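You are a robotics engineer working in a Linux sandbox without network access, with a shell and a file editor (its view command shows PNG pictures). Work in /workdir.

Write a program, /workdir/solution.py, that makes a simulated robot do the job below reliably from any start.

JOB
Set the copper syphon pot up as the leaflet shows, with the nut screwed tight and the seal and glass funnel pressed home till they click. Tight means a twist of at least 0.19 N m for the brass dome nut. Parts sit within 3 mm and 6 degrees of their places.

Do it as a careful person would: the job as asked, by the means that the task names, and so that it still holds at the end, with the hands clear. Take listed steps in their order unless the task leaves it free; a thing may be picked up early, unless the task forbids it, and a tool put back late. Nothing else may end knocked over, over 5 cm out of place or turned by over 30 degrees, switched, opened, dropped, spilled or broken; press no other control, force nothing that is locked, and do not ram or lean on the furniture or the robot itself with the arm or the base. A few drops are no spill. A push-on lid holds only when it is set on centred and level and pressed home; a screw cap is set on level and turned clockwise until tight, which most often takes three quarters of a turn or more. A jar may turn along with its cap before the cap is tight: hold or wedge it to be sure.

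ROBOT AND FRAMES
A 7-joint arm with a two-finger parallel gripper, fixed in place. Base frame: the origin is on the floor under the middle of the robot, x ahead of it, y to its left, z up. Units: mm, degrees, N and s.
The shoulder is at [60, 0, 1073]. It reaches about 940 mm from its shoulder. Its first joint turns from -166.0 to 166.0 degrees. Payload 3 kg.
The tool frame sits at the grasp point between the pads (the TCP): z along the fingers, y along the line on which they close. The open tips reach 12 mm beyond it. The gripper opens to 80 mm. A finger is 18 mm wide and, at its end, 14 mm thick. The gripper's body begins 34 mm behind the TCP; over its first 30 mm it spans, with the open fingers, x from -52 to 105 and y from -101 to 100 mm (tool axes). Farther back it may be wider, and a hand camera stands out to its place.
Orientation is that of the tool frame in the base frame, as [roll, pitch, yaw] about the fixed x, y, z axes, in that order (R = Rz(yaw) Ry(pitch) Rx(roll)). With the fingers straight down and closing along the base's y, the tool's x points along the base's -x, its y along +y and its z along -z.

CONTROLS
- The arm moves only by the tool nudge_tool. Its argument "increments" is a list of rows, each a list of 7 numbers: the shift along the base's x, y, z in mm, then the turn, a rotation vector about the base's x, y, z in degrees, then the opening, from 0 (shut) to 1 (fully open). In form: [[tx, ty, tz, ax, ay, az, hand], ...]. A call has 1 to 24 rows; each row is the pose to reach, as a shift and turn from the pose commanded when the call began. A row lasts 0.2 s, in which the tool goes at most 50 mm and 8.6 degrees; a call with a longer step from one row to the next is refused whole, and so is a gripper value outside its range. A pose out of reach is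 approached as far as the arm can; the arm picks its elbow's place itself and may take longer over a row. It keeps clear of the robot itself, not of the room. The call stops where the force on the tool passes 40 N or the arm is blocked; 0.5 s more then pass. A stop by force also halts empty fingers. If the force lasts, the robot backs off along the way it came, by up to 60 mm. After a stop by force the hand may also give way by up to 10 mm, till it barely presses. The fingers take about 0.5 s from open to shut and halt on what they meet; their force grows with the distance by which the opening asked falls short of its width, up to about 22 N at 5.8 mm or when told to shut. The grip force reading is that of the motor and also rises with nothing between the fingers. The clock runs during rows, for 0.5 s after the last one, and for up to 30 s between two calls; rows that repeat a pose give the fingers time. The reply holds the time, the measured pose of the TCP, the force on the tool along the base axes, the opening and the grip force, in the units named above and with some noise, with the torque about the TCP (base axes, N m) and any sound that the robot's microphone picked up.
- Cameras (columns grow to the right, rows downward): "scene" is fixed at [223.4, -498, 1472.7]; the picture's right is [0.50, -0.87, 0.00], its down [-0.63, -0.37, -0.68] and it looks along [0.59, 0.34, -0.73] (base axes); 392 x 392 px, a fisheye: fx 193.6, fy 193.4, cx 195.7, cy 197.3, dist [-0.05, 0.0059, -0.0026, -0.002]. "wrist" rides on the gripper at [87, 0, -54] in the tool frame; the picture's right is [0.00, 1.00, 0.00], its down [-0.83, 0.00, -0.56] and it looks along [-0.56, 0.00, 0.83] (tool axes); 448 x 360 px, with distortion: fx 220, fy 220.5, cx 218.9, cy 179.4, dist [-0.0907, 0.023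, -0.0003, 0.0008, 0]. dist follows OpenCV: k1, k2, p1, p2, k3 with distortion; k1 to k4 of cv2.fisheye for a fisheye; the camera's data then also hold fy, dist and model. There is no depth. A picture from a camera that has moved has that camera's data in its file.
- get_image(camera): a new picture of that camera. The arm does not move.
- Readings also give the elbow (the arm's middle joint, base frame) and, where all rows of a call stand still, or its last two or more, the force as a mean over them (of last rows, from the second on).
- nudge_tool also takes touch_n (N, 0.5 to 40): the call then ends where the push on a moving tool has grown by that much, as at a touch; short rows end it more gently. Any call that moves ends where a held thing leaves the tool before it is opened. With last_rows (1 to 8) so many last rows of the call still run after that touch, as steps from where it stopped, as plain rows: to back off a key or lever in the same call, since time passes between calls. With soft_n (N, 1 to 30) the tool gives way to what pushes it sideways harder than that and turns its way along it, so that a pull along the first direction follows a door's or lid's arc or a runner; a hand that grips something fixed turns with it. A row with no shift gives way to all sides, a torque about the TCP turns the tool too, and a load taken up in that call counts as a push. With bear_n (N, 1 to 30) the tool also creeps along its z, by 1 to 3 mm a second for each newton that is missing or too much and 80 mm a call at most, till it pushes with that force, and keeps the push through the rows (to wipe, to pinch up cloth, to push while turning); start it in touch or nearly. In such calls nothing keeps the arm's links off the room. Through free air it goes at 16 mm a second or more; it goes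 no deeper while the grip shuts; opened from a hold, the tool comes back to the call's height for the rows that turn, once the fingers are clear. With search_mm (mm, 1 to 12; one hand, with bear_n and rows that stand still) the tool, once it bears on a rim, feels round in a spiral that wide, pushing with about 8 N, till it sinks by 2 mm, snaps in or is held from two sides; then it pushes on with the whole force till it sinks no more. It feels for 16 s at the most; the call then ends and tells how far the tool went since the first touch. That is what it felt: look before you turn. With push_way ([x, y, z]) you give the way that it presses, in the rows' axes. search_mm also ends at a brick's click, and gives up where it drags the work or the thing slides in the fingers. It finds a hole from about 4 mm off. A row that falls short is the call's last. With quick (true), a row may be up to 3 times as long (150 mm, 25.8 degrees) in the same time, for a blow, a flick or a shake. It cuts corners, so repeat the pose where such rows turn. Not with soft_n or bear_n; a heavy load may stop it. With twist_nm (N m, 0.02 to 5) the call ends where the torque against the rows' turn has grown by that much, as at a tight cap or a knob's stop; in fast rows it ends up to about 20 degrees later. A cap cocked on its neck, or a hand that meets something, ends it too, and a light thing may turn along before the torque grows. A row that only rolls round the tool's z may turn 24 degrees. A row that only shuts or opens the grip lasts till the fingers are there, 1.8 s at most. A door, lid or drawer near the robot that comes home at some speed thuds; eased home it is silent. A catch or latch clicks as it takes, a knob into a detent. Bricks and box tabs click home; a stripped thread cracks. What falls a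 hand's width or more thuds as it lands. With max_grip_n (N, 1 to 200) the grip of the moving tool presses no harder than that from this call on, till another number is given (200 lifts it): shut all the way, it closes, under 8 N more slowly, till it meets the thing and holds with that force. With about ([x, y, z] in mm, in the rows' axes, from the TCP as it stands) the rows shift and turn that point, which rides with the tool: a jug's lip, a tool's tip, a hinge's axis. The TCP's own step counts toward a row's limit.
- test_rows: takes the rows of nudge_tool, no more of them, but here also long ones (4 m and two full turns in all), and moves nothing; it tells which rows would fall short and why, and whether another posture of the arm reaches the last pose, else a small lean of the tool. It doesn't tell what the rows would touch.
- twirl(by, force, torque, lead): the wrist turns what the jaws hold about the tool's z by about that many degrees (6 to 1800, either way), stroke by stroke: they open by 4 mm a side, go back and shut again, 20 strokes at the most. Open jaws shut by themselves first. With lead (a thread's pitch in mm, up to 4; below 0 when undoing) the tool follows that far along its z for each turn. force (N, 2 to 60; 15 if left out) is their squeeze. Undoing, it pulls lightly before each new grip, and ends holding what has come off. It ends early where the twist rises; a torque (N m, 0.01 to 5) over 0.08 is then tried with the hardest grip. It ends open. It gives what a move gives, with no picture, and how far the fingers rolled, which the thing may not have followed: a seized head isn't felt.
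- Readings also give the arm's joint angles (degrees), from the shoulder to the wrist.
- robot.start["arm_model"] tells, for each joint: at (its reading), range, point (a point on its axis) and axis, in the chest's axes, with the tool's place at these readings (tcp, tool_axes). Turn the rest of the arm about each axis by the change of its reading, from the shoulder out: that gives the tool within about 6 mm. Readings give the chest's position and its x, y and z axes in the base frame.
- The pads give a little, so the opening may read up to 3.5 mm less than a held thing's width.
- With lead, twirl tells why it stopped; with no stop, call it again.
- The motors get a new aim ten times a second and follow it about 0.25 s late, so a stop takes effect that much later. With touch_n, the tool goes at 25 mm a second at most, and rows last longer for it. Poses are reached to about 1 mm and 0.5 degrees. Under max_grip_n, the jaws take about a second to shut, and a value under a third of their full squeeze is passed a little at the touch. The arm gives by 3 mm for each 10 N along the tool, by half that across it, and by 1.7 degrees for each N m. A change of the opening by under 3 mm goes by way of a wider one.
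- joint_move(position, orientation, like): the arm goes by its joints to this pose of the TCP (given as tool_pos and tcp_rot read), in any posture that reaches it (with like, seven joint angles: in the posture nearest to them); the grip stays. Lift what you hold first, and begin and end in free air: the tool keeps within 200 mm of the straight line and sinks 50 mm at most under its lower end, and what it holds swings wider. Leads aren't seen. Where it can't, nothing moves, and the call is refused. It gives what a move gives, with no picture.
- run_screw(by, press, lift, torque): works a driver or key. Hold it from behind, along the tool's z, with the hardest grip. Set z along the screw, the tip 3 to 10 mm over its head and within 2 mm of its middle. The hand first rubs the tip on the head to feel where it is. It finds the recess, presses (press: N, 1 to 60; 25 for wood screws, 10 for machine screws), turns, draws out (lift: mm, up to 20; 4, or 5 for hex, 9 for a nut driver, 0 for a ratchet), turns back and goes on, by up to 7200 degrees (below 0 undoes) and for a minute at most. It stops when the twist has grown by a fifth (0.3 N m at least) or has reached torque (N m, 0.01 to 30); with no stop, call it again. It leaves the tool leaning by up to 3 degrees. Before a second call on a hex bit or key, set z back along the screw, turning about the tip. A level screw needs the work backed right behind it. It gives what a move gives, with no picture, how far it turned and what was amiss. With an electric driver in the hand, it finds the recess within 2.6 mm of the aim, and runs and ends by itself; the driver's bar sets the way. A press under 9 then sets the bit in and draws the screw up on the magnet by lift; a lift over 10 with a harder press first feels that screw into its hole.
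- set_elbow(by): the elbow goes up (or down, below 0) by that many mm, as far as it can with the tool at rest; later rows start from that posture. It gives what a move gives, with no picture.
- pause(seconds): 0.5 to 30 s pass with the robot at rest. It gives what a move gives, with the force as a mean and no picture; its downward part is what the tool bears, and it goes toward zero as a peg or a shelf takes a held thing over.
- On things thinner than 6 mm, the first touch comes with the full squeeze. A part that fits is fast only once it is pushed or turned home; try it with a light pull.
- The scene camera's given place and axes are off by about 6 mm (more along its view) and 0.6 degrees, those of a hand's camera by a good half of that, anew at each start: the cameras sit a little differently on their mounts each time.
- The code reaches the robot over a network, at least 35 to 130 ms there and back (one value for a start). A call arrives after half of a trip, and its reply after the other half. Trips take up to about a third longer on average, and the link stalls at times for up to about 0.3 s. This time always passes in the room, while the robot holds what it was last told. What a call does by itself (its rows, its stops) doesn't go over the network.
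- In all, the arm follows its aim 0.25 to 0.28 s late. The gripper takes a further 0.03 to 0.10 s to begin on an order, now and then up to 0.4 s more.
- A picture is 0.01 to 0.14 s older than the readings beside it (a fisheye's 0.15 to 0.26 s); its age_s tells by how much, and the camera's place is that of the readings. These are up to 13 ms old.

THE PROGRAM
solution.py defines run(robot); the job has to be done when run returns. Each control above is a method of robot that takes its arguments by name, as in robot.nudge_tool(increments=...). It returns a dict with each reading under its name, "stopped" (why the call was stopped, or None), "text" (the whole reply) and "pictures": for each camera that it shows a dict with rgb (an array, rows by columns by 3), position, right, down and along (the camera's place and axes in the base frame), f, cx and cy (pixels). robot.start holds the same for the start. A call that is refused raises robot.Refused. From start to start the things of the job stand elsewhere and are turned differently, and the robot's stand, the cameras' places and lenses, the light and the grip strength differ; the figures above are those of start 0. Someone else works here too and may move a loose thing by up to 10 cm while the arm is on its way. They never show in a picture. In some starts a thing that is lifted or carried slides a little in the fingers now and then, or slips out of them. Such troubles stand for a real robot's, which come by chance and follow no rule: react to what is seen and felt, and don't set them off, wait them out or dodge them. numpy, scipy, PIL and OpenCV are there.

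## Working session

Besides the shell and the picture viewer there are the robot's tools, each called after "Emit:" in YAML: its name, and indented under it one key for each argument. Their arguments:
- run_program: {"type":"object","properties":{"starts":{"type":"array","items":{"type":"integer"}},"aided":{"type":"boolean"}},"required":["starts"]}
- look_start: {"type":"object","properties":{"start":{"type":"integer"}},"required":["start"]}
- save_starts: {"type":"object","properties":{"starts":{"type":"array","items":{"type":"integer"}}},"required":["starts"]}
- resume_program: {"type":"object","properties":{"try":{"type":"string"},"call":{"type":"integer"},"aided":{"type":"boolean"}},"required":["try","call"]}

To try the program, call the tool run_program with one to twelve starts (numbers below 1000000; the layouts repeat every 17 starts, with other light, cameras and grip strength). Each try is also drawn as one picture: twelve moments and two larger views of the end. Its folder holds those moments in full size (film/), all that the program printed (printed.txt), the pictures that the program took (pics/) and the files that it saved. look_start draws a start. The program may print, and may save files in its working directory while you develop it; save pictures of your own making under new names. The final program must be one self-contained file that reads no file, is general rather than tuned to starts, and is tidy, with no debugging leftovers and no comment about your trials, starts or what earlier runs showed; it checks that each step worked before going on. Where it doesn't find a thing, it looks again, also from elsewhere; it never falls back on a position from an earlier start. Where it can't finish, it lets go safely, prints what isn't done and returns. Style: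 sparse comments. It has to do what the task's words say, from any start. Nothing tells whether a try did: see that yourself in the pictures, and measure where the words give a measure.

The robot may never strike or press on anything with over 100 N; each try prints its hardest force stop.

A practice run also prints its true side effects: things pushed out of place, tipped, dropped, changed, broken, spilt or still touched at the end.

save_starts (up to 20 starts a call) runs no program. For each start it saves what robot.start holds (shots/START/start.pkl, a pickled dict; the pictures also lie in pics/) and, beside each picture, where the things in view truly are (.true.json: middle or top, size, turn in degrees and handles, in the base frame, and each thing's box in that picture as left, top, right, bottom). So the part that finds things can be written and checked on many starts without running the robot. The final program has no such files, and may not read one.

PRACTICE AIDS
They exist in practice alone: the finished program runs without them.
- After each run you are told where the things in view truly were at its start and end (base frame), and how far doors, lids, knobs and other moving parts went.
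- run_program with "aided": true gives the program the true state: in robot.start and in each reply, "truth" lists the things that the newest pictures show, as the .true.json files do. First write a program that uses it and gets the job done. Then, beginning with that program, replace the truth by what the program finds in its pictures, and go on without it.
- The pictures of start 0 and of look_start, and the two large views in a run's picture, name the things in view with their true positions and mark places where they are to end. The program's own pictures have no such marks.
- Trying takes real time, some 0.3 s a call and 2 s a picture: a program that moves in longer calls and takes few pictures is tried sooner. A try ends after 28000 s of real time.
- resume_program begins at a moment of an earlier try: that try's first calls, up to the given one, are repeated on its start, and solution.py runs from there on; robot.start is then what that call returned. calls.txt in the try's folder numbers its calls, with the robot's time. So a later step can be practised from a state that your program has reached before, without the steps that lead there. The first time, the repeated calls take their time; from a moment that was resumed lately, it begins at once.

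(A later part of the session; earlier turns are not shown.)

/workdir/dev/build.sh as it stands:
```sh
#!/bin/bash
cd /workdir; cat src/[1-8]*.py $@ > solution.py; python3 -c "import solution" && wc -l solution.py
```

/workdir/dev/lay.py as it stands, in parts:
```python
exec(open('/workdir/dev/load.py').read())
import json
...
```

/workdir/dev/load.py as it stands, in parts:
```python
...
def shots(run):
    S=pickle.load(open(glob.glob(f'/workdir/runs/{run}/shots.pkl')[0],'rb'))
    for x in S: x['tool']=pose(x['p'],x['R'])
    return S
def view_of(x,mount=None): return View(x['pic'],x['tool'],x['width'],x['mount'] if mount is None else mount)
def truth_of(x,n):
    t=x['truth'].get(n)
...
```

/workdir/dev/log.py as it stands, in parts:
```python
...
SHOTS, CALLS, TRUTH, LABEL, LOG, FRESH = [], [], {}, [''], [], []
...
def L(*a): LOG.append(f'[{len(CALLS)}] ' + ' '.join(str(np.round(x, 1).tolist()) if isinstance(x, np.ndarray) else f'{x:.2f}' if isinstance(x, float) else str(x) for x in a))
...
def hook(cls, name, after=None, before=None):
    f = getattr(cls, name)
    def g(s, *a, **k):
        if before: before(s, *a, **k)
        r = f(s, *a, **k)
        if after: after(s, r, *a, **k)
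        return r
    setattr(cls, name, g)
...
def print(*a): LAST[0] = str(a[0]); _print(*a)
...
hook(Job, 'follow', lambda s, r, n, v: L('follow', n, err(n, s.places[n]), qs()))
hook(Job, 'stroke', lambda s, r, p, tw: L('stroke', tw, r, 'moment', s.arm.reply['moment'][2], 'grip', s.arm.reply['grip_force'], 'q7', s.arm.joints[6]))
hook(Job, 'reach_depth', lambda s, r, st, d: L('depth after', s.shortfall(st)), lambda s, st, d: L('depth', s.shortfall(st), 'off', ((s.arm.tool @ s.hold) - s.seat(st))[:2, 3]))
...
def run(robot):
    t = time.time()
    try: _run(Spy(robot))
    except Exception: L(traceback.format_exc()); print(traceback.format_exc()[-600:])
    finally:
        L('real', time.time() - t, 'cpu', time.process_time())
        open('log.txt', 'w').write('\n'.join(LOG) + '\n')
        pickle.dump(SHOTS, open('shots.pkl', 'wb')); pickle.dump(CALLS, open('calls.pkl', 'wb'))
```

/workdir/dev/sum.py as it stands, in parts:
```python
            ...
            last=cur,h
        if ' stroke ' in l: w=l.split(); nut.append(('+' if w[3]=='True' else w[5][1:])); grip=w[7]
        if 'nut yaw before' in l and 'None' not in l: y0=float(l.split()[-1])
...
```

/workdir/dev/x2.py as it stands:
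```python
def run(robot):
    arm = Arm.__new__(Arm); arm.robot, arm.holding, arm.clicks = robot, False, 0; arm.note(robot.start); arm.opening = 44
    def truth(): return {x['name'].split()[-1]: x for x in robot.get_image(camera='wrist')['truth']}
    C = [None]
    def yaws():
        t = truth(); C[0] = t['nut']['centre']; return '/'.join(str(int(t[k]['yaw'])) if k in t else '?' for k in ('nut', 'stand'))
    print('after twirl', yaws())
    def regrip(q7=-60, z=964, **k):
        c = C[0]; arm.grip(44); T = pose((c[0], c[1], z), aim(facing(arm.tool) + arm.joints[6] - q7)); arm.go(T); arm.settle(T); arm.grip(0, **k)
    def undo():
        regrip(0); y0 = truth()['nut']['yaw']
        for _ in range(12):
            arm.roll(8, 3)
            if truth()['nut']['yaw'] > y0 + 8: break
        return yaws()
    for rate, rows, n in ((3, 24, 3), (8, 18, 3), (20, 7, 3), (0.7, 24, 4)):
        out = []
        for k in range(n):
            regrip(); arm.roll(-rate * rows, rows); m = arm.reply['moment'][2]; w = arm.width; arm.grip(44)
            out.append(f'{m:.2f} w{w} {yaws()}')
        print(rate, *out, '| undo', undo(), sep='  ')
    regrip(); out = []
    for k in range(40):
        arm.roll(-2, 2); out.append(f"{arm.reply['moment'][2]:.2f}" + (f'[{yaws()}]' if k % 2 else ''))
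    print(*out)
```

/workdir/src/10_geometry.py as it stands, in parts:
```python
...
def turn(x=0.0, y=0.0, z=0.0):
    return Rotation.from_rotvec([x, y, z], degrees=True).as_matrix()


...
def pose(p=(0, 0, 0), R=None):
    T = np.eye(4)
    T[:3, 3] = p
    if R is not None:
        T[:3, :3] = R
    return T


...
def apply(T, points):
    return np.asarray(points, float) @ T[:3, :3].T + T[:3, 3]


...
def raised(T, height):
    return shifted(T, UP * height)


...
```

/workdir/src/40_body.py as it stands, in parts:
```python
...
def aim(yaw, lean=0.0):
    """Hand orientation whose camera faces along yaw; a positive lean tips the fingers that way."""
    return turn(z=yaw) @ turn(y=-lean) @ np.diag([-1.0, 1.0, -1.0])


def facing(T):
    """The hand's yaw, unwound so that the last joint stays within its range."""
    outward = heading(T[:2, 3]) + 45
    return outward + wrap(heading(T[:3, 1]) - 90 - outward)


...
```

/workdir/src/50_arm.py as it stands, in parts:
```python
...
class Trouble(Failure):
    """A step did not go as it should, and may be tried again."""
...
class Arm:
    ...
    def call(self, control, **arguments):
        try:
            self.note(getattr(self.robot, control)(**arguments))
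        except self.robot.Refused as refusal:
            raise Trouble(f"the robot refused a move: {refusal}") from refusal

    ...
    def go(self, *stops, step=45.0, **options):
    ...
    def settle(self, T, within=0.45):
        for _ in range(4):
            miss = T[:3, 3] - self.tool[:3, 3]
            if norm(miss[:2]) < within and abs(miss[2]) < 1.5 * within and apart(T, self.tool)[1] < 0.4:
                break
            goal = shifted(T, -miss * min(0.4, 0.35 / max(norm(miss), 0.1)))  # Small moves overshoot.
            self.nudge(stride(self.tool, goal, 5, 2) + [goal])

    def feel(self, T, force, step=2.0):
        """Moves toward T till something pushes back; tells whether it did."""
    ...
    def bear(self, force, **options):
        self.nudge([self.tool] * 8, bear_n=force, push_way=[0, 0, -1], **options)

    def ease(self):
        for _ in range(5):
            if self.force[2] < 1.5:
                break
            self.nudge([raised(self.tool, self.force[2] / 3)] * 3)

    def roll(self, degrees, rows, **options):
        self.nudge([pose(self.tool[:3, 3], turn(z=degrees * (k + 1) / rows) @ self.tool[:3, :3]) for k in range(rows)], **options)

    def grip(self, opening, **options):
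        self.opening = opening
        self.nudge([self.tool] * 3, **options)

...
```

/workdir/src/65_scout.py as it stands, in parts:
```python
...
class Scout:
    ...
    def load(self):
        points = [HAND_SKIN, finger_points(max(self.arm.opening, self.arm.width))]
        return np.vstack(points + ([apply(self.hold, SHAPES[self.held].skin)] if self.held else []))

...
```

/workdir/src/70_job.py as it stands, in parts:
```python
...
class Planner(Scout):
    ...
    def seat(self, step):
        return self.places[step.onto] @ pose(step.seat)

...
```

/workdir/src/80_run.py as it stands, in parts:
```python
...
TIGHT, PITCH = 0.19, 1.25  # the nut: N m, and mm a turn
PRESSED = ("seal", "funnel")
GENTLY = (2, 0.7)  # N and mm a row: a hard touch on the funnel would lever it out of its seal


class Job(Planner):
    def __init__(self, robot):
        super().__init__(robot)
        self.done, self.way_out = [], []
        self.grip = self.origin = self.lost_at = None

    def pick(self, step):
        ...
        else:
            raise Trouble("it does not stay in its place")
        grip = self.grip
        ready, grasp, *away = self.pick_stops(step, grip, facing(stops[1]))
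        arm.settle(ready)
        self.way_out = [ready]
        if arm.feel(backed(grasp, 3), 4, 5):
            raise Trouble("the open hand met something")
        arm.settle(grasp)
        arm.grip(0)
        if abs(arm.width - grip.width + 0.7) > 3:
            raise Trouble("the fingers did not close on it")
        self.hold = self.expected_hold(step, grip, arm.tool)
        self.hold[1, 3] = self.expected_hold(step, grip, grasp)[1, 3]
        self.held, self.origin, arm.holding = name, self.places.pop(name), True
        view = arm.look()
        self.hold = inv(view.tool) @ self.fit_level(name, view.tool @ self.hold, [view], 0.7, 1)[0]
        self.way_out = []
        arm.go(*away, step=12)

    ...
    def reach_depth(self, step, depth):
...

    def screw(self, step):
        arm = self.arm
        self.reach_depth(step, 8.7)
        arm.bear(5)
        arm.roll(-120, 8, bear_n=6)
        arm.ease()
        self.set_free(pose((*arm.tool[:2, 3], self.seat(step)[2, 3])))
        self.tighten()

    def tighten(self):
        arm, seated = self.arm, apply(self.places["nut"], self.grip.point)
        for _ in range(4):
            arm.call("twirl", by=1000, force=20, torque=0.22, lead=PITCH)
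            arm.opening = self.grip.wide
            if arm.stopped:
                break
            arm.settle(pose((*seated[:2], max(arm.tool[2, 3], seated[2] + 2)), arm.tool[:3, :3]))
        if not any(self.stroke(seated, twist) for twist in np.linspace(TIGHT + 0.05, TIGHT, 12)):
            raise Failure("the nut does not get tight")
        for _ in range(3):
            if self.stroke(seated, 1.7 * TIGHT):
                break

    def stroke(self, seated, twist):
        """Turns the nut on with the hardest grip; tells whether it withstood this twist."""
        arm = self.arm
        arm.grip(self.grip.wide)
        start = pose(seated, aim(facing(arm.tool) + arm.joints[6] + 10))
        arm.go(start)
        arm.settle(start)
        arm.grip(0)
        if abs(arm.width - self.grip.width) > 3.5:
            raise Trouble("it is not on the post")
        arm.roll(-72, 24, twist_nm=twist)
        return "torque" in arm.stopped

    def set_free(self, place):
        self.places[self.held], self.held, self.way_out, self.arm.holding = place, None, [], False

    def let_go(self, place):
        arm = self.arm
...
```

Emit:
resume_program:
  try: "027_start32"
  call: 203
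  aided: true

```text
start 32: the program ran to its end; ended at 867 s after 274 calls; force stops 0; side effects: vac nut is still touched; picture: runs/032_start32/film.png
truly, at the start (base frame, mm): copper spirit burner middle [638.0, 388.0, 769.0], turned -46.0 degrees; white wick holder middle [368.0, 719.0, 775.0], turned -30.0 degrees; steel snuffer middle [472.0, 361.0, 761.0], turned -77.0 degrees; steel windscreen middle [687.0, 272.0, 777.0], turned -16.0 degrees; copper fork arm middle [323.0, 590.0, 754.0], turned -42.0 degrees; collared glass globe middle [443.0, 700.0, 818.0], turned -30.0 degrees; white cloth filter middle [304.0, 763.0, 803.0], turned -30.0 degrees; copper syphon lid middle [757.0, 388.0, 764.0], turned -48.0 degrees; round handled stirrer middle [427.0, 765.0, 823.0], turned -30.0 degrees; brass dome nut middle [423.0, 445.0, 761.0], turned -82.0 degrees; red rubber seal middle [541.0, 315.0, 760.0], turned -55.0 degrees; small glass funnel middle [373.0, 778.0, 877.0], turned -30.0 degrees; walnut syphon stand middle [535.0, 493.0, 854.0], turned -45.0 degrees
truly, at the end (base frame, mm): copper spirit burner middle [534.0, 479.0, 782.0], turned 32.0 degrees; white wick holder middle [535.0, 478.0, 806.0], turned -41.0 degrees; steel snuffer middle [534.0, 478.0, 822.0], turned -34.0 degrees; steel windscreen middle [535.0, 478.0, 814.0], turned 38.0 degrees; copper fork arm middle [514.0, 505.0, 944.0], turned -57.0 degrees; collared glass globe middle [443.0, 700.0, 818.0], turned -30.0 degrees; white cloth filter middle [304.0, 763.0, 803.0], turned -30.0 degrees; copper syphon lid middle [757.0, 388.0, 764.0], turned -48.0 degrees; round handled stirrer middle [427.0, 765.0, 823.0], turned -30.0 degrees; brass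 dome nut middle [490.0, 541.0, 960.0], turned -106.0 degrees; red rubber seal middle [541.0, 315.0, 760.0], turned -55.0 degrees; small glass funnel middle [373.0, 778.0, 877.0], turned -30.0 degrees; walnut syphon stand middle [524.0, 494.0, 854.0], turned -54.0 degrees; beech drying board middle [397.0, 741.0, 810.0], turned -30.0 degrees; flask cup middle [678.0, 835.0, 982.0], turned -45.0 degrees; vacuum flask middle [678.0, 835.0, 876.0], turned -45.0 degrees
after twirl -106/-53
3  0.07 w24.9 -106/-53  0.04 w25.3 -107/-53  0.00 w24.8 -108/-53  | undo  -98/-53
8  0.04 w25.2 -105/-53  0.21 w24.9 -106/-53  0.18 w25.2 -107/-53  | undo  -92/-53
20  0.01 w25.3 -107/-53  -0.05 w25.4 -109/-54  0.04 w25.2 -110/-54  | undo  -103/-54
0.7  0.19 w25.4 -104/-54  0.16 w25.0 -105/-54  0.17 w24.9 -106/-54  0.22 w24.9 -107/-54  | undo  -92/-54
0.07 0.10[-96/-54] 0.11 0.13[-99/-54] 0.21 0.20[-102/-54] 0.20 0.17[-103/-54] 0.17 0.15[-103/-54] 0.16 0.09[-104/-54] 0.07 0.06[-104/-54] 0.04 0.07[-104/-54] 0.12 0.13[-104/-54] 0.14 0.13[-104/-54] 0.07 0.17[-105/-54] 0.13 0.09[-105/-54] 0.09 0.08[-105/-54] 0.09 0.13[-105/-54] 0.17 0.16[-106/-54] 0.20 0.18[-106/-54] 0.17 0.07[-106/-54] 0.10 0.12[-106/-54] 0.05 0.02[-106/-54] 0.06 0.09[-106/-54]
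```

```bash
cd /workdir; grep -h "follow stand" runs/027_start32/log.txt | cut -c1-80 | sed -n 9,16p; python3 - <<'E'
s=open('dev/x2.py').read()
i=s.index("    for rate, rows, n in")
s=s[:i]+'''    def spin(rate, rows):
        R = [[0, 0, 0, 0, 0, -rate * (k + 1), 0 if k < rows - 1 else 0.5] for k in range(rows)]
        arm.call('nudge_tool', increments=R); arm.opening = 40
    for rate, rows, n in ((20, 4, 5), (10, 7, 4), (20, 8, 4)):
        out = []
        for k in range(n):
            regrip(); spin(rate, rows); out.append(f"{yaws()} {C[0][:2]} {arm.reply.get('heard') or ''}{arm.stopped[:30]}")
        print(rate, *out, sep='  ')
        regrip(); out = []
        for k in range(12):
            arm.roll(-3, 2); out.append(f"{arm.reply['moment'][2]:.2f}")
        print(*out, yaws(), '| undo', undo())
'''
open('dev/x2.py','w').write(s)
E
dev/build.sh dev/x2.py
```

```text
[144] follow stand err [0.2, 0.3, 2.6] tilt 0.0/0 yaw -44.8/-45.0 q 0.64
[160] follow stand err [0.0, 0.1, 2.6] tilt 0.0/0 yaw -45.1/-45.0 q 0.66
[170] follow stand err [0.1, 0.0, 2.6] tilt 0.0/0 yaw -45.2/-45.0 q 0.66
[186] follow stand err [-0.2, 0.5, 2.6] tilt 0.0/0 yaw -45.4/-45.0 q 0.63
[232] follow stand err [-0.4, 0.1, 2.6] tilt 0.0/0 yaw -44.5/-44.0 q 0.64
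[251] follow stand err [-0.4, -0.5, 2.6] tilt 0.0/0 yaw -44.6/-44.0 q 0.63
[256] follow stand err [-0.1, -0.4, 2.6] tilt 0.0/0 yaw -44.5/-44.0 q 0.68
[266] follow stand err [0.0, -0.7, 2.6] tilt 0.0/0 yaw -44.5/-44.0 q 0.66
1482 solution.py
```

Emit:
resume_program:
  try: "027_start17"
  call: 203
  aided: true

```text
start 17: the program ran to its end; ended at 839 s after 248 calls; force stops 0; side effects: vac nut is still touched; picture: runs/033_start17/film.png
truly, at the start (base frame, mm): copper spirit burner middle [637.0, 396.0, 769.0], turned -35.0 degrees; white wick holder middle [415.0, 712.0, 775.0], turned -25.0 degrees; steel snuffer middle [492.0, 338.0, 761.0], turned -68.0 degrees; steel windscreen middle [672.0, 263.0, 777.0], turned -36.0 degrees; copper fork arm middle [317.0, 611.0, 754.0], turned -32.0 degrees; collared glass globe middle [491.0, 700.0, 818.0], turned -25.0 degrees; white cloth filter middle [347.0, 751.0, 803.0], turned -25.0 degrees; copper syphon lid middle [757.0, 379.0, 764.0], turned -56.0 degrees; round handled stirrer middle [470.0, 763.0, 823.0], turned -25.0 degrees; brass dome nut middle [419.0, 578.0, 761.0], turned -54.0 degrees; red rubber seal middle [451.0, 400.0, 760.0], turned -37.0 degrees; small glass funnel middle [415.0, 772.0, 877.0], turned -25.0 degrees
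truly, at the end (base frame, mm): copper spirit burner middle [531.0, 477.0, 782.0], turned 134.0 degrees; white wick holder middle [531.0, 476.0, 806.0], turned -35.0 degrees; steel snuffer middle [530.0, 476.0, 822.0], turned -30.0 degrees; steel windscreen middle [530.0, 476.0, 814.0], turned 13.0 degrees; copper fork arm middle [513.0, 505.0, 944.0], turned -59.0 degrees; collared glass globe middle [490.0, 700.0, 818.0], turned -25.0 degrees; white cloth filter middle [346.0, 751.0, 803.0], turned -26.0 degrees; round handled stirrer middle [470.0, 763.0, 823.0], turned -25.0 degrees; brass dome nut middle [491.0, 541.0, 960.0], turned -55.0 degrees; red rubber seal middle [451.0, 400.0, 760.0], turned -37.0 degrees; small glass funnel middle [414.0, 771.0, 877.0], turned -26.0 degrees; walnut syphon stand middle [522.0, 492.0, 854.0], turned -58.0 degrees; beech drying board middle [441.0, 736.0, 810.0], turned -25.0 degrees; flask cup middle [678.0, 835.0, 982.0], turned -45.0 degrees; vacuum flask middle [678.0, 835.0, 876.0], turned -45.0 degrees; leaflet middle [854.0, 519.0, 883.0], turned -47.0 degrees
after twirl -46/-57
20  -54/-57 [491.0, 540.0]   -55/-57 [491.0, 540.0]   -56/-58 [491.0, 541.0]   -56/-58 [491.0, 541.0]   -56/-58 [491.0, 541.0] 
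0.21 0.26 0.30 0.26 0.24 0.08 0.13 0.06 0.19 0.27 0.43 0.31 -57/-58 | undo -54/-58
10  -55/-58 [491.0, 541.0]   -55/-58 [491.0, 541.0]   -55/-58 [491.0, 541.0]   -56/-58 [491.0, 541.0] 
0.21 0.24 0.29 0.27 0.24 0.20 0.12 0.06 0.16 0.29 0.37 0.28 -57/-58 | undo -53/-58
20  -55/-58 [491.0, 541.0]   -56/-58 [491.0, 541.0]   -57/-58 [491.0, 541.0]   -57/-58 [491.0, 541.0] 
0.34 0.36 0.15 0.23 0.19 0.03 0.11 0.19 0.35 0.36 0.31 0.27 -58/-58 | undo -55/-58
```

```bash
cd /workdir; python3 - <<'E'
import re
p='src/80_run.py'; s=open(p).read()
a=s.index("    def screw(self, step):"); b=s.index("    def set_free(self, place):")
s=s[:a]+'''    def screw(self, step):
        arm = self.arm
        self.reach_depth(step, 8.7)
        arm.bear(5)
        arm.roll(-np.clip(arm.chain.range[6, 1] - 20 - arm.joints[6], 0, 120), 8, bear_n=6)
        arm.ease()
        self.set_free(pose((*arm.tool[:2, 3], self.seat(step)[2, 3])))
        self.tighten()

    def tighten(self):
        arm, seated, twist = self.arm, apply(self.places["nut"], self.grip.point), 0
        for _ in range(4):
            arm.call("twirl", by=1000, force=20, torque=0.22, lead=PITCH)
            arm.opening = self.grip.wide
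            if arm.stopped:
                break
            arm.settle(pose((*seated[:2], max(arm.tool[2, 3], seated[2] + 2)), arm.tool[:3, :3]))
        for _ in range(4):
            for _ in range(3):  # The jaws open in mid-turn: a hand that stops shut springs back and loosens the nut.
                self.clasp(seated)
                arm.roll(-100, 5, opening=self.grip.wide)
            self.clasp(seated)
            for _ in range(10):
                arm.roll(-3, 2)
                twist = max(twist, arm.reply["moment"][2])
                if twist > TIGHT + 0.02:
                    return
        if twist < 0.7 * TIGHT:
            raise Trouble("it does not get tight")
        if twist < TIGHT:
            print(f"nut: the pads slip on it at {twist:.2f} N m, so no more could be measured")

    def clasp(self, seated):
        arm = self.arm
        if arm.opening < self.grip.wide:
            arm.grip(self.grip.wide)
        start = pose(seated, aim(facing(arm.tool) + arm.joints[6] + 30))
        arm.go(start)
        arm.settle(start, 0.7)
        arm.grip(0)
        if abs(arm.width - self.grip.width) > 3.5:
            raise Trouble("it is not on the post")

'''+s[b:]
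s=s.replace('''        arm.settle(grasp)
        arm.grip(0)
        if abs(arm.width - grip.width + 0.7) > 3:''','''        arm.settle(grasp)
        if grip.play:  # The first squeeze turns a flat part square to the pads.
            arm.grip(0)
            arm.grip(grip.wide)
        arm.grip(0)
        if abs(arm.width - grip.width + 0.7) > 3:''')
s=s.replace('''        self.way_out = []
        arm.go(*away, step=12)
''','''        if name in PEGGED and arm.feel(raised(grasp, 20), 2, 3):
            arm.go(grasp)
            self.set_free(self.origin)
            self.way_out = [ready]
            raise Trouble("it jams in the board")
        self.way_out = []
        arm.go(*away, step=12)
''')
s=s.replace('''PRESSED = ("seal", "funnel")
''','''PRESSED = ("seal", "funnel")
PEGGED = ("filter", "stirrer")  # Drawn askew, they would lift the board.
''')
open(p,'w').write(s)
p='src/50_arm.py'; s=open(p).read()
a=s.index("    def roll(self"); b=s.index("    def grip(self")
s=s[:a]+'''    def roll(self, degrees, count, opening=None, **options):
        """Turns about the upright; the last row may set a new opening."""
        rows = self.rows([pose(self.tool[:3, 3], turn(z=degrees * (k + 1) / count) @ self.tool[:3, :3]) for k in range(count)])
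        if opening:
            self.opening, rows[-1][6] = opening, opening / 80
        self.call("nudge_tool", increments=rows, **options)

'''+s[b:]
open(p,'w').write(s)
p='dev/log.py'; s=open(p).read()
s=s.replace("""hook(Job, 'stroke', lambda s, r, p, tw: L('stroke', tw, r, 'moment', s.arm.reply['moment'][2], 'grip', s.arm.reply['grip_force'], 'q7', s.arm.joints[6]))""","""hook(Arm, 'roll', lambda s, r, d, *a, **k: L('roll', float(d), 'moment', s.reply['moment'][2], 'grip', s.reply['grip_force'], 'q7', s.joints[6], s.tool[:3, 3]))""")
s=s.replace("""        pickle.dump(SHOTS, open('shots.pkl', 'wb'))""","""        for x in SHOTS: x['pic'] = dict(x['pic'], rgb=cv2.imencode('.webp', np.asarray(x['pic']['rgb']), [cv2.IMWRITE_WEBP_QUALITY, 101])[1])
        pickle.dump(SHOTS, open('shots.pkl', 'wb'))""")
open(p,'w').write(s)
p='dev/load.py'; s=open(p).read()
s=s.replace("""    for x in S: x['tool']=pose(x['p'],x['R'])
""","""    for x in S:
        x['tool']=pose(x['p'],x['R'])
        if np.ndim(x['pic']['rgb'])<3: x['pic']['rgb']=cv2.imdecode(x['pic']['rgb'],1)
""")
open(p,'w').write(s)
p='dev/sum.py'; s=open(p).read()
s=s.replace("""        if ' stroke ' in l: w=l.split(); nut.append(('+' if w[3]=='True' else w[5][1:])); grip=w[7]""","""        if ' roll -3.00 ' in l: w=l.split(); nut.append(w[4].replace('0.','.')); grip=w[6]""")
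open(p,'w').write(s)
E
python3 -c "
import cv2,numpy as np
a=cv2.imread('/workdir/start0/pics/000_wrist.png'); b=cv2.imencode('.webp',a,[cv2.IMWRITE_WEBP_QUALITY,101])[1]; print(b.shape,(cv2.imdecode(b,1)==a).all())"
for f in runs/02[0-7]*/calls.pkl; do python3 - $f <<'E'
import pickle,sys,numpy as np
try: C=pickle.load(open(sys.argv[1],'rb'))
except Exception: sys.exit()
for i,(n,l,kw,x) in enumerate(C):
    if 'left the tool' in (x.get('stopped') or ''):
        g=[j for j in range(i) if C[j][1].endswith('pick') and C[j][0]=='pause'][-1]
        print(sys.argv[1][5:16],i+1,l,x['tool_pos'],'from',C[g][3]['tool_pos'],'dt',round(x['time_s']-C[g][3]['time_s'],1),x['stopped'][:18],x.get('heard'))
E
done
```

```text
(174306,) True
023_start7/ 230 fork arm pick [315.4, 578.3, 809.3] from [315.3, 579.2, 763.9] dt 2.2 stopped in row 6:  None
023_start9/ 161 windscreen place [697.0, 260.4, 836.7] from [696.5, 259.4, 795.6] dt 5.0 stopped in row 1:  None
023_start9/ 236 fork arm place [508.0, 519.3, 980.4] from [326.8, 624.5, 764.1] dt 16.6 stopped in row 3:  None
027_start20 169 fork arm pick [343.3, 579.6, 807.6] from [343.4, 579.5, 763.4] dt 2.4 stopped in row 6:  None
027_start20 186 fork arm place [319.9, 529.4, 974.5] from [343.2, 578.2, 763.4] dt 4.5 stopped in row 9:  thud
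```

```bash
cd /workdir; grep -H "slipped" runs/02*/printed.txt; grep -n -B6 -A8 "slipped" runs/027_start30/log.txt | head -40 | cut -c1-170; dev/build.sh dev/log.py
```

```text
runs/023_start7/printed.txt:fork arm: it slipped out of the fingers
runs/023_start9/printed.txt:windscreen: it slipped out of the fingers
runs/023_start9/printed.txt:fork arm: it slipped out of the fingers
runs/027_start20/printed.txt:fork arm: it slipped out of the fingers
runs/027_start20/printed.txt:fork arm: it slipped out of the fingers
runs/027_start30/printed.txt:snuffer: it slipped out of the fingers
runs/027_start33/printed.txt:lid: it slipped out of the fingers
64-[84] == snuffer pick  t 179.00
65-[86]    joint_move  [470.1, 442.0, 1191.0] F [-0.2, -0.7, 0.3] w 37.90   
66-[87]    joint_move  [467.4, 342.5, 1163.5] F [-0.1, -0.1, 0.0] w 37.90   
67-[89]   shot 15
68-[90] see snuffer err [0.7, 0.2, 0.5] tilt 0.0/0 q 0.67
69-[101]   shot 16
70:[103] == snuffer REGROUP snuffer: it slipped out of the fingers t 209.30
71-[104] SEEK snuffer
72-[106]   shot 17
73-[109]   shot 18
74-[110] see windscreen err [-0.5, 0.7, 0.0] tilt 0.0/0 q 0.57 0.61
75-[110] see seal err [0.3, -0.4, 0.0] tilt 0.0/0 q 0.70
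76-[110] see nut err [-0.5, -1.9, 0.0] tilt 0.0/0 q 0.52
77-[110] see snuffer NONE q 0.08 0.09
78-[110] see snuffer err [-2.7, -0.6, 1.5] tilt 0.0/90 q 0.45 0.15 0.17 0.13 0.13 0.16
1548 solution.py
```

Emit:
run_program:
  starts: [34,35,36,37,38,39,40,41,42,43,44,45]
  aided: true

```text
start 34: the program ran to its end; ended at 1024 s after 439 calls; force stops 0; side effects: none; picture: runs/034_start34/film.png
truly, at the start (base frame, mm): copper spirit burner middle [637.0, 396.0, 769.0], turned -35.0 degrees; steel snuffer middle [492.0, 338.0, 761.0], turned -68.0 degrees; steel windscreen middle [672.0, 263.0, 777.0], turned -36.0 degrees; copper fork arm middle [317.0, 611.0, 754.0], turned -32.0 degrees; collared glass globe middle [491.0, 700.0, 818.0], turned -25.0 degrees; white cloth filter middle [347.0, 751.0, 803.0], turned -25.0 degrees; copper syphon lid middle [757.0, 379.0, 764.0], turned -56.0 degrees; round handled stirrer middle [470.0, 763.0, 823.0], turned -25.0 degrees; red rubber seal middle [451.0, 400.0, 760.0], turned -37.0 degrees; small glass funnel middle [415.0, 772.0, 877.0], turned -25.0 degrees
truly, at the end (base frame, mm): steel windscreen middle [548.0, 481.0, 814.0], turned 27.0 degrees; copper fork arm middle [523.0, 505.0, 944.0], turned -47.0 degrees; collared glass globe middle [546.0, 480.0, 905.0], turned -91.0 degrees; white cloth filter middle [547.0, 479.0, 1025.0], turned -41.0 degrees; copper syphon lid middle [545.0, 480.0, 1089.0], turned -40.0 degrees; round handled stirrer middle [608.0, 471.0, 838.0], turned 135.0 degrees; brass dome nut middle [494.0, 536.0, 960.0], turned -40.0 degrees; red rubber seal middle [546.0, 480.0, 960.0], turned -35.0 degrees; small glass funnel middle [546.0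, 480.0, 977.0], turned -46.0 degrees; walnut syphon stand middle [534.0, 494.0, 854.0], turned -45.0 degrees
truly, parts that move: dial turns from 0 (shut) to 355 (open) degrees: 0 at the start, 0 to 0 on the way, 0 at the end
wick holder: it does not go in
lid: it slipped out of the fingers
The syphon pot is set up.

start 35: the program ran to its end; ended at 1022 s after 447 calls; force stops 0; side effects: none; picture: runs/034_start35/film.png
truly, at the start (base frame, mm): copper spirit burner middle [621.0, 379.0, 769.0], turned -47.0 degrees; white wick holder middle [367.0, 701.0, 775.0], turned -27.0 degrees; steel snuffer middle [462.0, 387.0, 761.0], turned -58.0 degrees; steel windscreen middle [675.0, 260.0, 777.0], turned -27.0 degrees; copper fork arm middle [306.0, 567.0, 754.0], turned -56.0 degrees; collared glass globe middle [443.0, 687.0, 818.0], turned -27.0 degrees; white cloth filter middle [300.0, 741.0, 803.0], turned -27.0 degrees; copper syphon lid middle [688.0, 444.0, 764.0], turned -44.0 degrees; round handled stirrer middle [423.0, 751.0, 823.0], turned -27.0 degrees; brass dome nut middle [424.0, 418.0, 761.0], turned -27.0 degrees; red rubber seal middle [504.0, 346.0, 760.0], turned -7.0 degrees; small glass funnel middle [368.0, 761.0, 877.0], turned -27.0 degrees
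truly, at the end (base frame, mm): copper spirit burner middle [549.0, 481.0, 782.0], turned 35.0 degrees; steel windscreen middle [549.0, 481.0, 814.0], turned 34.0 degrees; copper fork arm middle [525.0, 504.0, 944.0], turned -49.0 degrees; collared glass globe middle [546.0, 480.0, 905.0], turned -69.0 degrees; white cloth filter middle [546.0, 480.0, 1025.0], turned -49.0 degrees; copper syphon lid middle [546.0, 480.0, 1089.0], turned -89.0 degrees; brass dome nut middle [496.0, 536.0, 960.0], turned -56.0 degrees; red rubber seal middle [546.0, 480.0, 960.0], turned 0.0 degrees; small glass funnel middle [546.0, 480.0, 977.0], turned -49.0 degrees; walnut syphon stand middle [536.0, 494.0, 854.0], turned -47.0 degrees
nut: it slipped out of the fingers
The syphon pot is set up.

start 36: the program ran to its end; ended at 999 s after 438 calls; force stops 0; side effects: none; picture: runs/034_start36/film.png
truly, at the start (base frame, mm): copper spirit burner middle [621.0, 385.0, 769.0], turned -47.0 degrees; steel snuffer middle [508.0, 354.0, 761.0], turned -40.0 degrees; steel windscreen middle [648.0, 289.0, 777.0], turned -8.0 degrees; copper fork arm middle [334.0, 552.0, 754.0], turned -34.0 degrees; collared glass globe middle [436.0, 676.0, 818.0], turned -28.0 degrees; white cloth filter middle [294.0, 733.0, 803.0], turned -28.0 degrees; copper syphon lid middle [692.0, 439.0, 764.0], turned -54.0 degrees; round handled stirrer middle [418.0, 740.0, 823.0], turned -28.0 degrees; brass dome nut middle [407.0, 473.0, 761.0], turned -68.0 degrees; red rubber seal middle [567.0, 338.0, 760.0], turned -50.0 degrees; small glass funnel middle [363.0, 751.0, 877.0], turned -28.0 degrees; walnut syphon stand middle [535.0, 493.0, 854.0], turned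 -45.0 degrees
truly, at the end (base frame, mm): steel windscreen middle [549.0, 482.0, 814.0], turned 54.0 degrees; copper fork arm middle [525.0, 504.0, 944.0], turned -48.0 degrees; collared glass globe middle [547.0, 478.0, 905.0], turned -72.0 degrees; white cloth filter middle [547.0, 478.0, 1025.0], turned -49.0 degrees; copper syphon lid middle [546.0, 478.0, 1089.0], turned -102.0 degrees; round handled stirrer middle [608.0, 468.0, 838.0], turned 134.0 degrees; brass dome nut middle [496.0, 536.0, 960.0], turned -88.0 degrees; red rubber seal middle [547.0, 478.0, 960.0], turned -65.0 degrees; small glass funnel middle [547.0, 478.0, 977.0], turned -48.0 degrees; walnut syphon stand middle [536.0, 493.0, 854.0], turned -47.0 degrees
seal: it does not click home
The syphon pot is set up.

start 37: the program ran to its end; ended at 551 s after 237 calls; force stops 0; side effects: none; picture: runs/034_start37/film.png
truly, at the start (base frame, mm): copper spirit burner middle [644.0, 399.0, 769.0], turned -59.0 degrees; white wick holder middle [361.0, 715.0, 775.0], turned -32.0 degrees; steel snuffer middle [453.0, 361.0, 761.0], turned -23.0 degrees; steel windscreen middle [628.0, 264.0, 777.0], turned -45.0 degrees; copper fork arm middle [363.0, 567.0, 754.0], turned -34.0 degrees; collared glass globe middle [435.0, 694.0, 818.0], turned -32.0 degrees; white cloth filter middle [298.0, 761.0, 803.0], turned -32.0 degrees; copper syphon lid middle [765.0, 347.0, 764.0], turned -41.0 degrees; round handled stirrer middle [422.0, 759.0, 823.0], turned -32.0 degrees; brass dome nut middle [453.0, 429.0, 761.0], turned -74.0 degrees; red rubber seal middle [516.0, 313.0, 760.0], turned -29.0 degrees; small glass funnel middle [368.0, 774.0, 877.0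], turned -32.0 degrees; walnut syphon stand middle [535.0, 493.0, 854.0], turned -45.0 degrees; beech drying board middle [391.0, 736.0, 810.0], turned -32.0 degrees
truly, at the end (base frame, mm): copper spirit burner middle [549.0, 481.0, 782.0], turned 126.0 degrees; white wick holder middle [549.0, 481.0, 806.0], turned -16.0 degrees; steel snuffer middle [458.0, 364.0, 760.0], turned -53.0 degrees; steel windscreen middle [628.0, 264.0, 777.0], turned -45.0 degrees; copper fork arm middle [363.0, 567.0, 754.0], turned -34.0 degrees; collared glass globe middle [435.0, 694.0, 818.0], turned -32.0 degrees; white cloth filter middle [298.0, 761.0, 803.0], turned -32.0 degrees; copper syphon lid middle [765.0, 347.0, 764.0], turned -41.0 degrees; round handled stirrer middle [422.0, 759.0, 823.0], turned -32.0 degrees; brass dome nut middle [453.0, 429.0, 761.0], turned -74.0 degrees; red rubber seal middle [516.0, 313.0, 760.0], turned -29.0 degrees; small glass funnel middle [368.0, 774.0, 877.0], turned -32.0 degrees; walnut syphon stand middle [535.0, 493.0, 854.0], turned -45.0 degrees
snuffer: it slipped out of the fingers
snuffer: it does not go in
snuffer: it does not go in
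snuffer: it does not go in
snuffer: it does not go in
snuffer: it does not go in
Stopped: the snuffer would not go in its place. Not done: snuffer, windscreen, fork arm, nut, globe, seal, funnel, filter, lid, stirrer.

start 38: the program ran to its end; ended at 903 s after 393 calls; force stops 0; side effects: none; picture: runs/034_start38/film.png
truly, at the start (base frame, mm): copper spirit burner middle [623.0, 389.0, 769.0], turned -45.0 degrees; white wick holder middle [398.0, 694.0, 775.0], turned -15.0 degrees; steel snuffer middle [423.0, 458.0, 761.0], turned -57.0 degrees; steel windscreen middle [632.0, 269.0, 777.0], turned -53.0 degrees; copper fork arm middle [338.0, 560.0, 754.0], turned -49.0 degrees; collared glass globe middle [475.0, 696.0, 818.0], turned -15.0 degrees; white cloth filter middle [324.0, 720.0, 803.0], turned -15.0 degrees; copper syphon lid middle [766.0, 356.0, 764.0], turned -55.0 degrees; round handled stirrer middle [443.0, 754.0, 823.0], turned -15.0 degrees; brass dome nut middle [454.0, 404.0, 761.0], turned -42.0 degrees; red rubber seal middle [516.0, 356.0, 760.0], turned -29.0 degrees; small glass funnel middle [387.0, 753.0, 877.0], turned -15.0 degrees
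truly, at the end (base frame, mm): copper spirit burner middle [550.0, 484.0, 782.0], turned 136.0 degrees; steel snuffer middle [549.0, 484.0, 822.0], turned -19.0 degrees; steel windscreen middle [549.0, 484.0, 814.0], turned 9.0 degrees; copper fork arm middle [527.0, 507.0, 944.0], turned -48.0 degrees; collared glass globe middle [549.0, 482.0, 905.0], turned -96.0 degrees; white cloth filter middle [549.0, 482.0, 1025.0], turned -36.0 degrees; copper syphon lid middle [549.0, 483.0, 1089.0], turned -43.0 degrees; brass dome nut middle [498.0, 539.0, 960.0], turned -68.0 degrees; red rubber seal middle [549.0, 482.0, 960.0], turned -17.0 degrees; small glass funnel middle [549.0, 482.0, 977.0], turned -36.0 degrees; walnut syphon stand middle [538.0, 497.0, 854.0], turned -47.0 degrees
The syphon pot is set up.

start 39: the program ran to its end; ended at 903 s after 379 calls; force stops 0; side effects: none; picture: runs/034_start39/film.png
truly, at the start (base frame, mm): copper spirit burner middle [642.0, 405.0, 769.0], turned -43.0 degrees; white wick holder middle [374.0, 712.0, 775.0], turned -24.0 degrees; steel snuffer middle [518.0, 356.0, 761.0], turned -22.0 degrees; steel windscreen middle [655.0, 279.0, 777.0], turned -60.0 degrees; copper fork arm middle [300.0, 578.0, 754.0], turned -67.0 degrees; collared glass globe middle [451.0, 703.0, 818.0], turned -24.0 degrees; white cloth filter middle [305.0, 749.0, 803.0], turned -24.0 degrees; copper syphon lid middle [781.0, 361.0, 764.0], turned -26.0 degrees; round handled stirrer middle [428.0, 765.0, 823.0], turned -24.0 degrees; brass dome nut middle [403.0, 438.0, 761.0], turned -62.0 degrees; red rubber seal middle [473.0, 397.0, 760.0], turned -57.0 degrees; small glass funnel middle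 [372.0, 772.0, 877.0], turned -24.0 degrees
truly, at the end (base frame, mm): copper spirit burner middle [548.0, 480.0, 782.0], turned 139.0 degrees; steel windscreen middle [548.0, 480.0, 814.0], turned 3.0 degrees; copper fork arm middle [524.0, 504.0, 944.0], turned -48.0 degrees; collared glass globe middle [546.0, 480.0, 905.0], turned -66.0 degrees; white cloth filter middle [545.0, 479.0, 1025.0], turned -47.0 degrees; copper syphon lid middle [546.0, 479.0, 1089.0], turned -15.0 degrees; round handled stirrer middle [607.0, 469.0, 838.0], turned 134.0 degrees; brass dome nut middle [494.0, 535.0, 960.0], turned -89.0 degrees; red rubber seal middle [546.0, 480.0, 960.0], turned -68.0 degrees; small glass funnel middle [546.0, 480.0, 977.0], turned -47.0 degrees; walnut syphon stand middle [535.0, 493.0, 854.0], turned -46.0 degrees
truly, parts that move: dial turns from 0 (shut) to 355 (open) degrees: 0 at the start, 0 to 0 on the way, 0 at the end
The syphon pot is set up.

start 40: the program ran to its end; ended at 1028 s after 466 calls; force stops 0; side effects: none; picture: runs/034_start40/film.png
truly, at the start (base frame, mm): copper spirit burner middle [646.0, 405.0, 769.0], turned -23.0 degrees; white wick holder middle [343.0, 703.0, 775.0], turned -47.0 degrees; steel snuffer middle [477.0, 387.0, 761.0], turned -12.0 degrees; steel windscreen middle [734.0, 279.0, 777.0], turned -54.0 degrees; copper fork arm middle [340.0, 538.0, 754.0], turned -24.0 degrees; collared glass globe middle [409.0, 664.0, 818.0], turned -47.0 degrees; white cloth filter middle [294.0, 764.0, 803.0], turned -47.0 degrees; copper syphon lid middle [772.0, 365.0, 764.0], turned -42.0 degrees; round handled stirrer middle [413.0, 730.0, 823.0], turned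 -47.0 degrees; brass dome nut middle [423.0, 421.0, 761.0], turned -56.0 degrees; red rubber seal middle [578.0, 317.0, 760.0], turned -60.0 degrees; small glass funnel middle [365.0, 759.0, 877.0], turned -47.0 degrees
truly, at the end (base frame, mm): steel windscreen middle [550.0, 483.0, 814.0], turned 8.0 degrees; copper fork arm middle [526.0, 507.0, 944.0], turned -48.0 degrees; collared glass globe middle [548.0, 481.0, 905.0], turned -72.0 degrees; white cloth filter middle [548.0, 481.0, 1025.0], turned -71.0 degrees; copper syphon lid middle [547.0, 480.0, 1089.0], turned -30.0 degrees; brass dome nut middle [497.0, 538.0, 960.0], turned -88.0 degrees; red rubber seal middle [548.0, 481.0, 960.0], turned -48.0 degrees; small glass funnel middle [548.0, 481.0, 977.0], turned -72.0 degrees; walnut syphon stand middle [537.0, 496.0, 854.0], turned -47.0 degrees
stirrer: it does not go in
The syphon pot is set up.

start 41: the program ran to its end; ended at 930 s after 419 calls; force stops 0; side effects: none; picture: runs/034_start41/film.png
truly, at the start (base frame, mm): copper spirit burner middle [646.0, 394.0, 769.0], turned -43.0 degrees; steel windscreen middle [658.0, 264.0, 777.0], turned -52.0 degrees; copper fork arm middle [332.0, 563.0, 754.0], turned -42.0 degrees; collared glass globe middle [416.0, 685.0, 818.0], turned -38.0 degrees; white cloth filter middle [286.0, 766.0, 803.0], turned -38.0 degrees; copper syphon lid middle [782.0, 377.0, 764.0], turned -41.0 degrees; round handled stirrer middle [409.0, 751.0, 823.0], turned -38.0 degrees; brass dome nut middle [389.0, 468.0, 761.0], turned -17.0 degrees; red rubber seal middle [592.0, 340.0, 760.0], turned -49.0 degrees; small glass funnel middle [357.0, 772.0, 877.0], turned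 -38.0 degrees
truly, at the end (base frame, mm): copper spirit burner middle [548.0, 481.0, 782.0], turned 44.0 degrees; steel windscreen middle [548.0, 482.0, 814.0], turned 11.0 degrees; copper fork arm middle [524.0, 504.0, 944.0], turned -48.0 degrees; collared glass globe middle [545.0, 480.0, 905.0], turned -72.0 degrees; white cloth filter middle [545.0, 480.0, 1025.0], turned -60.0 degrees; copper syphon lid middle [544.0, 480.0, 1089.0], turned -29.0 degrees; brass dome nut middle [495.0, 535.0, 960.0], turned -35.0 degrees; red rubber seal middle [545.0, 480.0, 960.0], turned -61.0 degrees; small glass funnel middle [545.0, 480.0, 977.0], turned -60.0 degrees; walnut syphon stand middle [535.0, 494.0, 854.0], turned -46.0 degrees
The syphon pot is set up.

start 42: the program ran to its end; ended at 918 s after 380 calls; force stops 0; side effects: none; picture: runs/034_start42/film.png
truly, at the start (base frame, mm): copper spirit burner middle [636.0, 381.0, 769.0], turned -43.0 degrees; white wick holder middle [406.0, 698.0, 775.0], turned -36.0 degrees; steel snuffer middle [430.0, 434.0, 761.0], turned -40.0 degrees; steel windscreen middle [690.0, 311.0, 777.0], turned -24.0 degrees; copper fork arm middle [351.0, 620.0, 754.0], turned -36.0 degrees; collared glass globe middle [479.0, 672.0, 818.0], turned -36.0 degrees; white cloth filter middle [347.0, 749.0, 803.0], turned -36.0 degrees; copper syphon lid middle [747.0, 387.0, 764.0], turned -45.0 degrees; round handled stirrer middle [470.0, 738.0, 823.0], turned -36.0 degrees; brass dome nut middle [410.0, 545.0, 761.0], turned -50.0 degrees; red rubber seal middle [483.0, 375.0, 760.0], turned -40.0 degrees; small glass funnel middle [417.0, 757.0, 877.0], turned -36.0 degrees
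truly, at the end (base frame, mm): copper spirit burner middle [548.0, 481.0, 782.0], turned 139.0 degrees; steel windscreen middle [548.0, 480.0, 814.0], turned 39.0 degrees; copper fork arm middle [523.0, 503.0, 944.0], turned -47.0 degrees; collared glass globe middle [547.0, 480.0, 905.0], turned -119.0 degrees; white cloth filter middle [546.0, 480.0, 1025.0], turned -59.0 degrees; copper syphon lid middle [547.0, 480.0, 1089.0], turned -32.0 degrees; round handled stirrer middle [608.0, 470.0, 838.0], turned 132.0 degrees; brass dome nut middle [494.0, 535.0, 960.0], turned -37.0 degrees; red rubber seal middle [547.0, 480.0, 960.0], turned -39.0 degrees; small glass funnel middle [547.0, 480.0, 977.0], turned -59.0 degrees; walnut syphon stand middle [535.0, 494.0, 854.0], turned -46.0 degrees
truly, parts that move: dial turns from 0 (shut) to 355 (open) degrees: 0 at the start, 0 to 0 on the way, 0 at the end
The syphon pot is set up.

start 43: the program ran to its end; ended at 687 s after 333 calls; force stops 0; side effects: none; picture: runs/034_start43/film.png
truly, at the start (base frame, mm): copper spirit burner middle [637.0, 380.0, 769.0], turned -49.0 degrees; steel snuffer middle [484.0, 325.0, 761.0], turned -65.0 degrees; steel windscreen middle [697.0, 260.0, 777.0], turned -61.0 degrees; copper fork arm middle [339.0, 605.0, 754.0], turned -58.0 degrees; collared glass globe middle [484.0, 711.0, 818.0], turned -21.0 degrees; copper syphon lid middle [753.0, 369.0, 764.0], turned -43.0 degrees; brass dome nut middle [473.0, 423.0, 761.0], turned -62.0 degrees; red rubber seal middle [583.0, 295.0, 760.0], turned -42.0 degrees; small glass funnel middle [402.0, 777.0, 877.0], turned -21.0 degrees; walnut syphon stand middle [535.0, 493.0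, 854.0], turned -45.0 degrees
truly, at the end (base frame, mm): copper spirit burner middle [549.0, 480.0, 782.0], turned 37.0 degrees; white wick holder middle [549.0, 480.0, 806.0], turned -33.0 degrees; steel snuffer middle [550.0, 480.0, 822.0], turned -14.0 degrees; steel windscreen middle [549.0, 480.0, 814.0], turned 2.0 degrees; copper fork arm middle [524.0, 504.0, 936.0], turned -45.0 degrees; collared glass globe middle [484.0, 711.0, 818.0], turned -21.0 degrees; white cloth filter middle [336.0, 751.0, 803.0], turned -21.0 degrees; copper syphon lid middle [753.0, 369.0, 764.0], turned -43.0 degrees; round handled stirrer middle [458.0, 772.0, 823.0], turned -21.0 degrees; brass dome nut middle [497.0, 402.0, 761.0], turned -61.0 degrees; red rubber seal middle [583.0, 295.0, 760.0], turned -42.0 degrees; small glass funnel middle [402.0, 777.0, 877.0], turned -21.0 degrees; walnut syphon stand middle [535.0, 493.0, 854.0], turned -45.0 degrees
fork arm: it slipped out of the fingers
nut: it slipped out of the fingers
nut: it does not go in
nut: it does not go in
nut: it does not go in
nut: it does not go in
nut: it does not go in
Stopped: the nut would not go in its place. Not done: nut, globe, seal, funnel, filter, lid, stirrer.

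start 44: the program ran to its end; ended at 1014 s after 421 calls; force stops 0; side effects: none; picture: runs/034_start44/film.png
truly, at the start (base frame, mm): copper spirit burner middle [644.0, 379.0, 769.0], turned -46.0 degrees; white wick holder middle [370.0, 691.0, 775.0], turned -64.0 degrees; steel snuffer middle [497.0, 349.0, 761.0], turned -12.0 degrees; steel windscreen middle [696.0, 248.0, 777.0], turned -19.0 degrees; copper fork arm middle [304.0, 547.0, 754.0], turned -64.0 degrees; collared glass globe middle [422.0, 634.0, 818.0], turned -64.0 degrees; white cloth filter middle [340.0, 763.0, 803.0], turned -64.0 degrees; copper syphon lid middle [778.0, 340.0, 764.0], turned -41.0 degrees; round handled stirrer middle [445.0, 697.0, 823.0], turned -64.0 degrees; brass dome nut middle [434.0, 415.0, 761.0], turned -39.0 degrees; red rubber seal middle [547.0, 300.0, 760.0], turned -13.0 degrees; small glass funnel middle [406.0, 738.0, 877.0], turned -64.0 degrees
truly, at the end (base frame, mm): steel windscreen middle [548.0, 482.0, 814.0], turned 42.0 degrees; copper fork arm middle [525.0, 505.0, 944.0], turned -49.0 degrees; collared glass globe middle [546.0, 480.0, 905.0], turned -111.0 degrees; white cloth filter middle [545.0, 480.0, 1025.0], turned -62.0 degrees; copper syphon lid middle [545.0, 479.0, 1089.0], turned -31.0 degrees; round handled stirrer middle [610.0, 470.0, 838.0], turned 133.0 degrees; brass dome nut middle [496.0, 538.0, 960.0], turned -65.0 degrees; red rubber seal middle [546.0, 480.0, 960.0], turned -3.0 degrees; small glass funnel middle [546.0, 480.0, 977.0], turned -86.0 degrees; walnut syphon stand middle [536.0, 495.0, 854.0], turned -47.0 degrees
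The syphon pot is set up.

start 45: the program ran to its end; ended at 654 s after 326 calls; force stops 0; side effects: none; picture: runs/034_start45/film.png
truly, at the start (base frame, mm): copper spirit burner middle [622.0, 384.0, 769.0], turned -39.0 degrees; white wick holder middle [364.0, 687.0, 775.0], turned -26.0 degrees; steel snuffer middle [499.0, 362.0, 761.0], turned -68.0 degrees; steel windscreen middle [677.0, 272.0, 777.0], turned -12.0 degrees; copper fork arm middle [343.0, 530.0, 754.0], turned -43.0 degrees; collared glass globe middle [440.0, 674.0, 818.0], turned -26.0 degrees; white cloth filter middle [297.0, 726.0, 803.0], turned -26.0 degrees; copper syphon lid middle [742.0, 389.0, 764.0], turned -52.0 degrees; round handled stirrer middle [420.0, 738.0, 823.0], turned -26.0 degrees; brass dome nut middle [444.0, 395.0, 761.0], turned -41.0 degrees; red rubber seal middle [590.0, 307.0, 760.0], turned -30.0 degrees; small glass funnel middle [364.0, 746.0, 877.0], turned -26.0 degrees
truly, at the end (base frame, mm): copper spirit burner middle [582.0, 431.0, 787.0], turned 48.0 degrees; white wick holder middle [364.0, 687.0, 775.0], turned -26.0 degrees; steel snuffer middle [499.0, 362.0, 761.0], turned -68.0 degrees; steel windscreen middle [677.0, 272.0, 777.0], turned -12.0 degrees; copper fork arm middle [343.0, 530.0, 754.0], turned -43.0 degrees; collared glass globe middle [440.0, 674.0, 818.0], turned -26.0 degrees; white cloth filter middle [297.0, 726.0, 803.0], turned -26.0 degrees; copper syphon lid middle [742.0, 389.0, 764.0], turned -52.0 degrees; round handled stirrer middle [420.0, 738.0, 823.0], turned -26.0 degrees; brass dome nut middle [444.0, 395.0, 761.0], turned -41.0 degrees; red rubber seal middle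 [590.0, 307.0, 760.0], turned -30.0 degrees; small glass funnel middle [364.0, 746.0, 877.0], turned -26.0 degrees; walnut syphon stand middle [535.0, 493.0, 854.0], turned -45.0 degrees
burner: it slipped out of the fingers
burner: it does not stay in its place
burner: it does not stay in its place
burner: it does not stay in its place
burner: it does not stay in its place
burner: it does not stay in its place
Stopped: the burner would not go in its place. Not done: burner, wick holder, snuffer, windscreen, fork arm, nut, globe, seal, funnel, filter, lid, stirrer.
```

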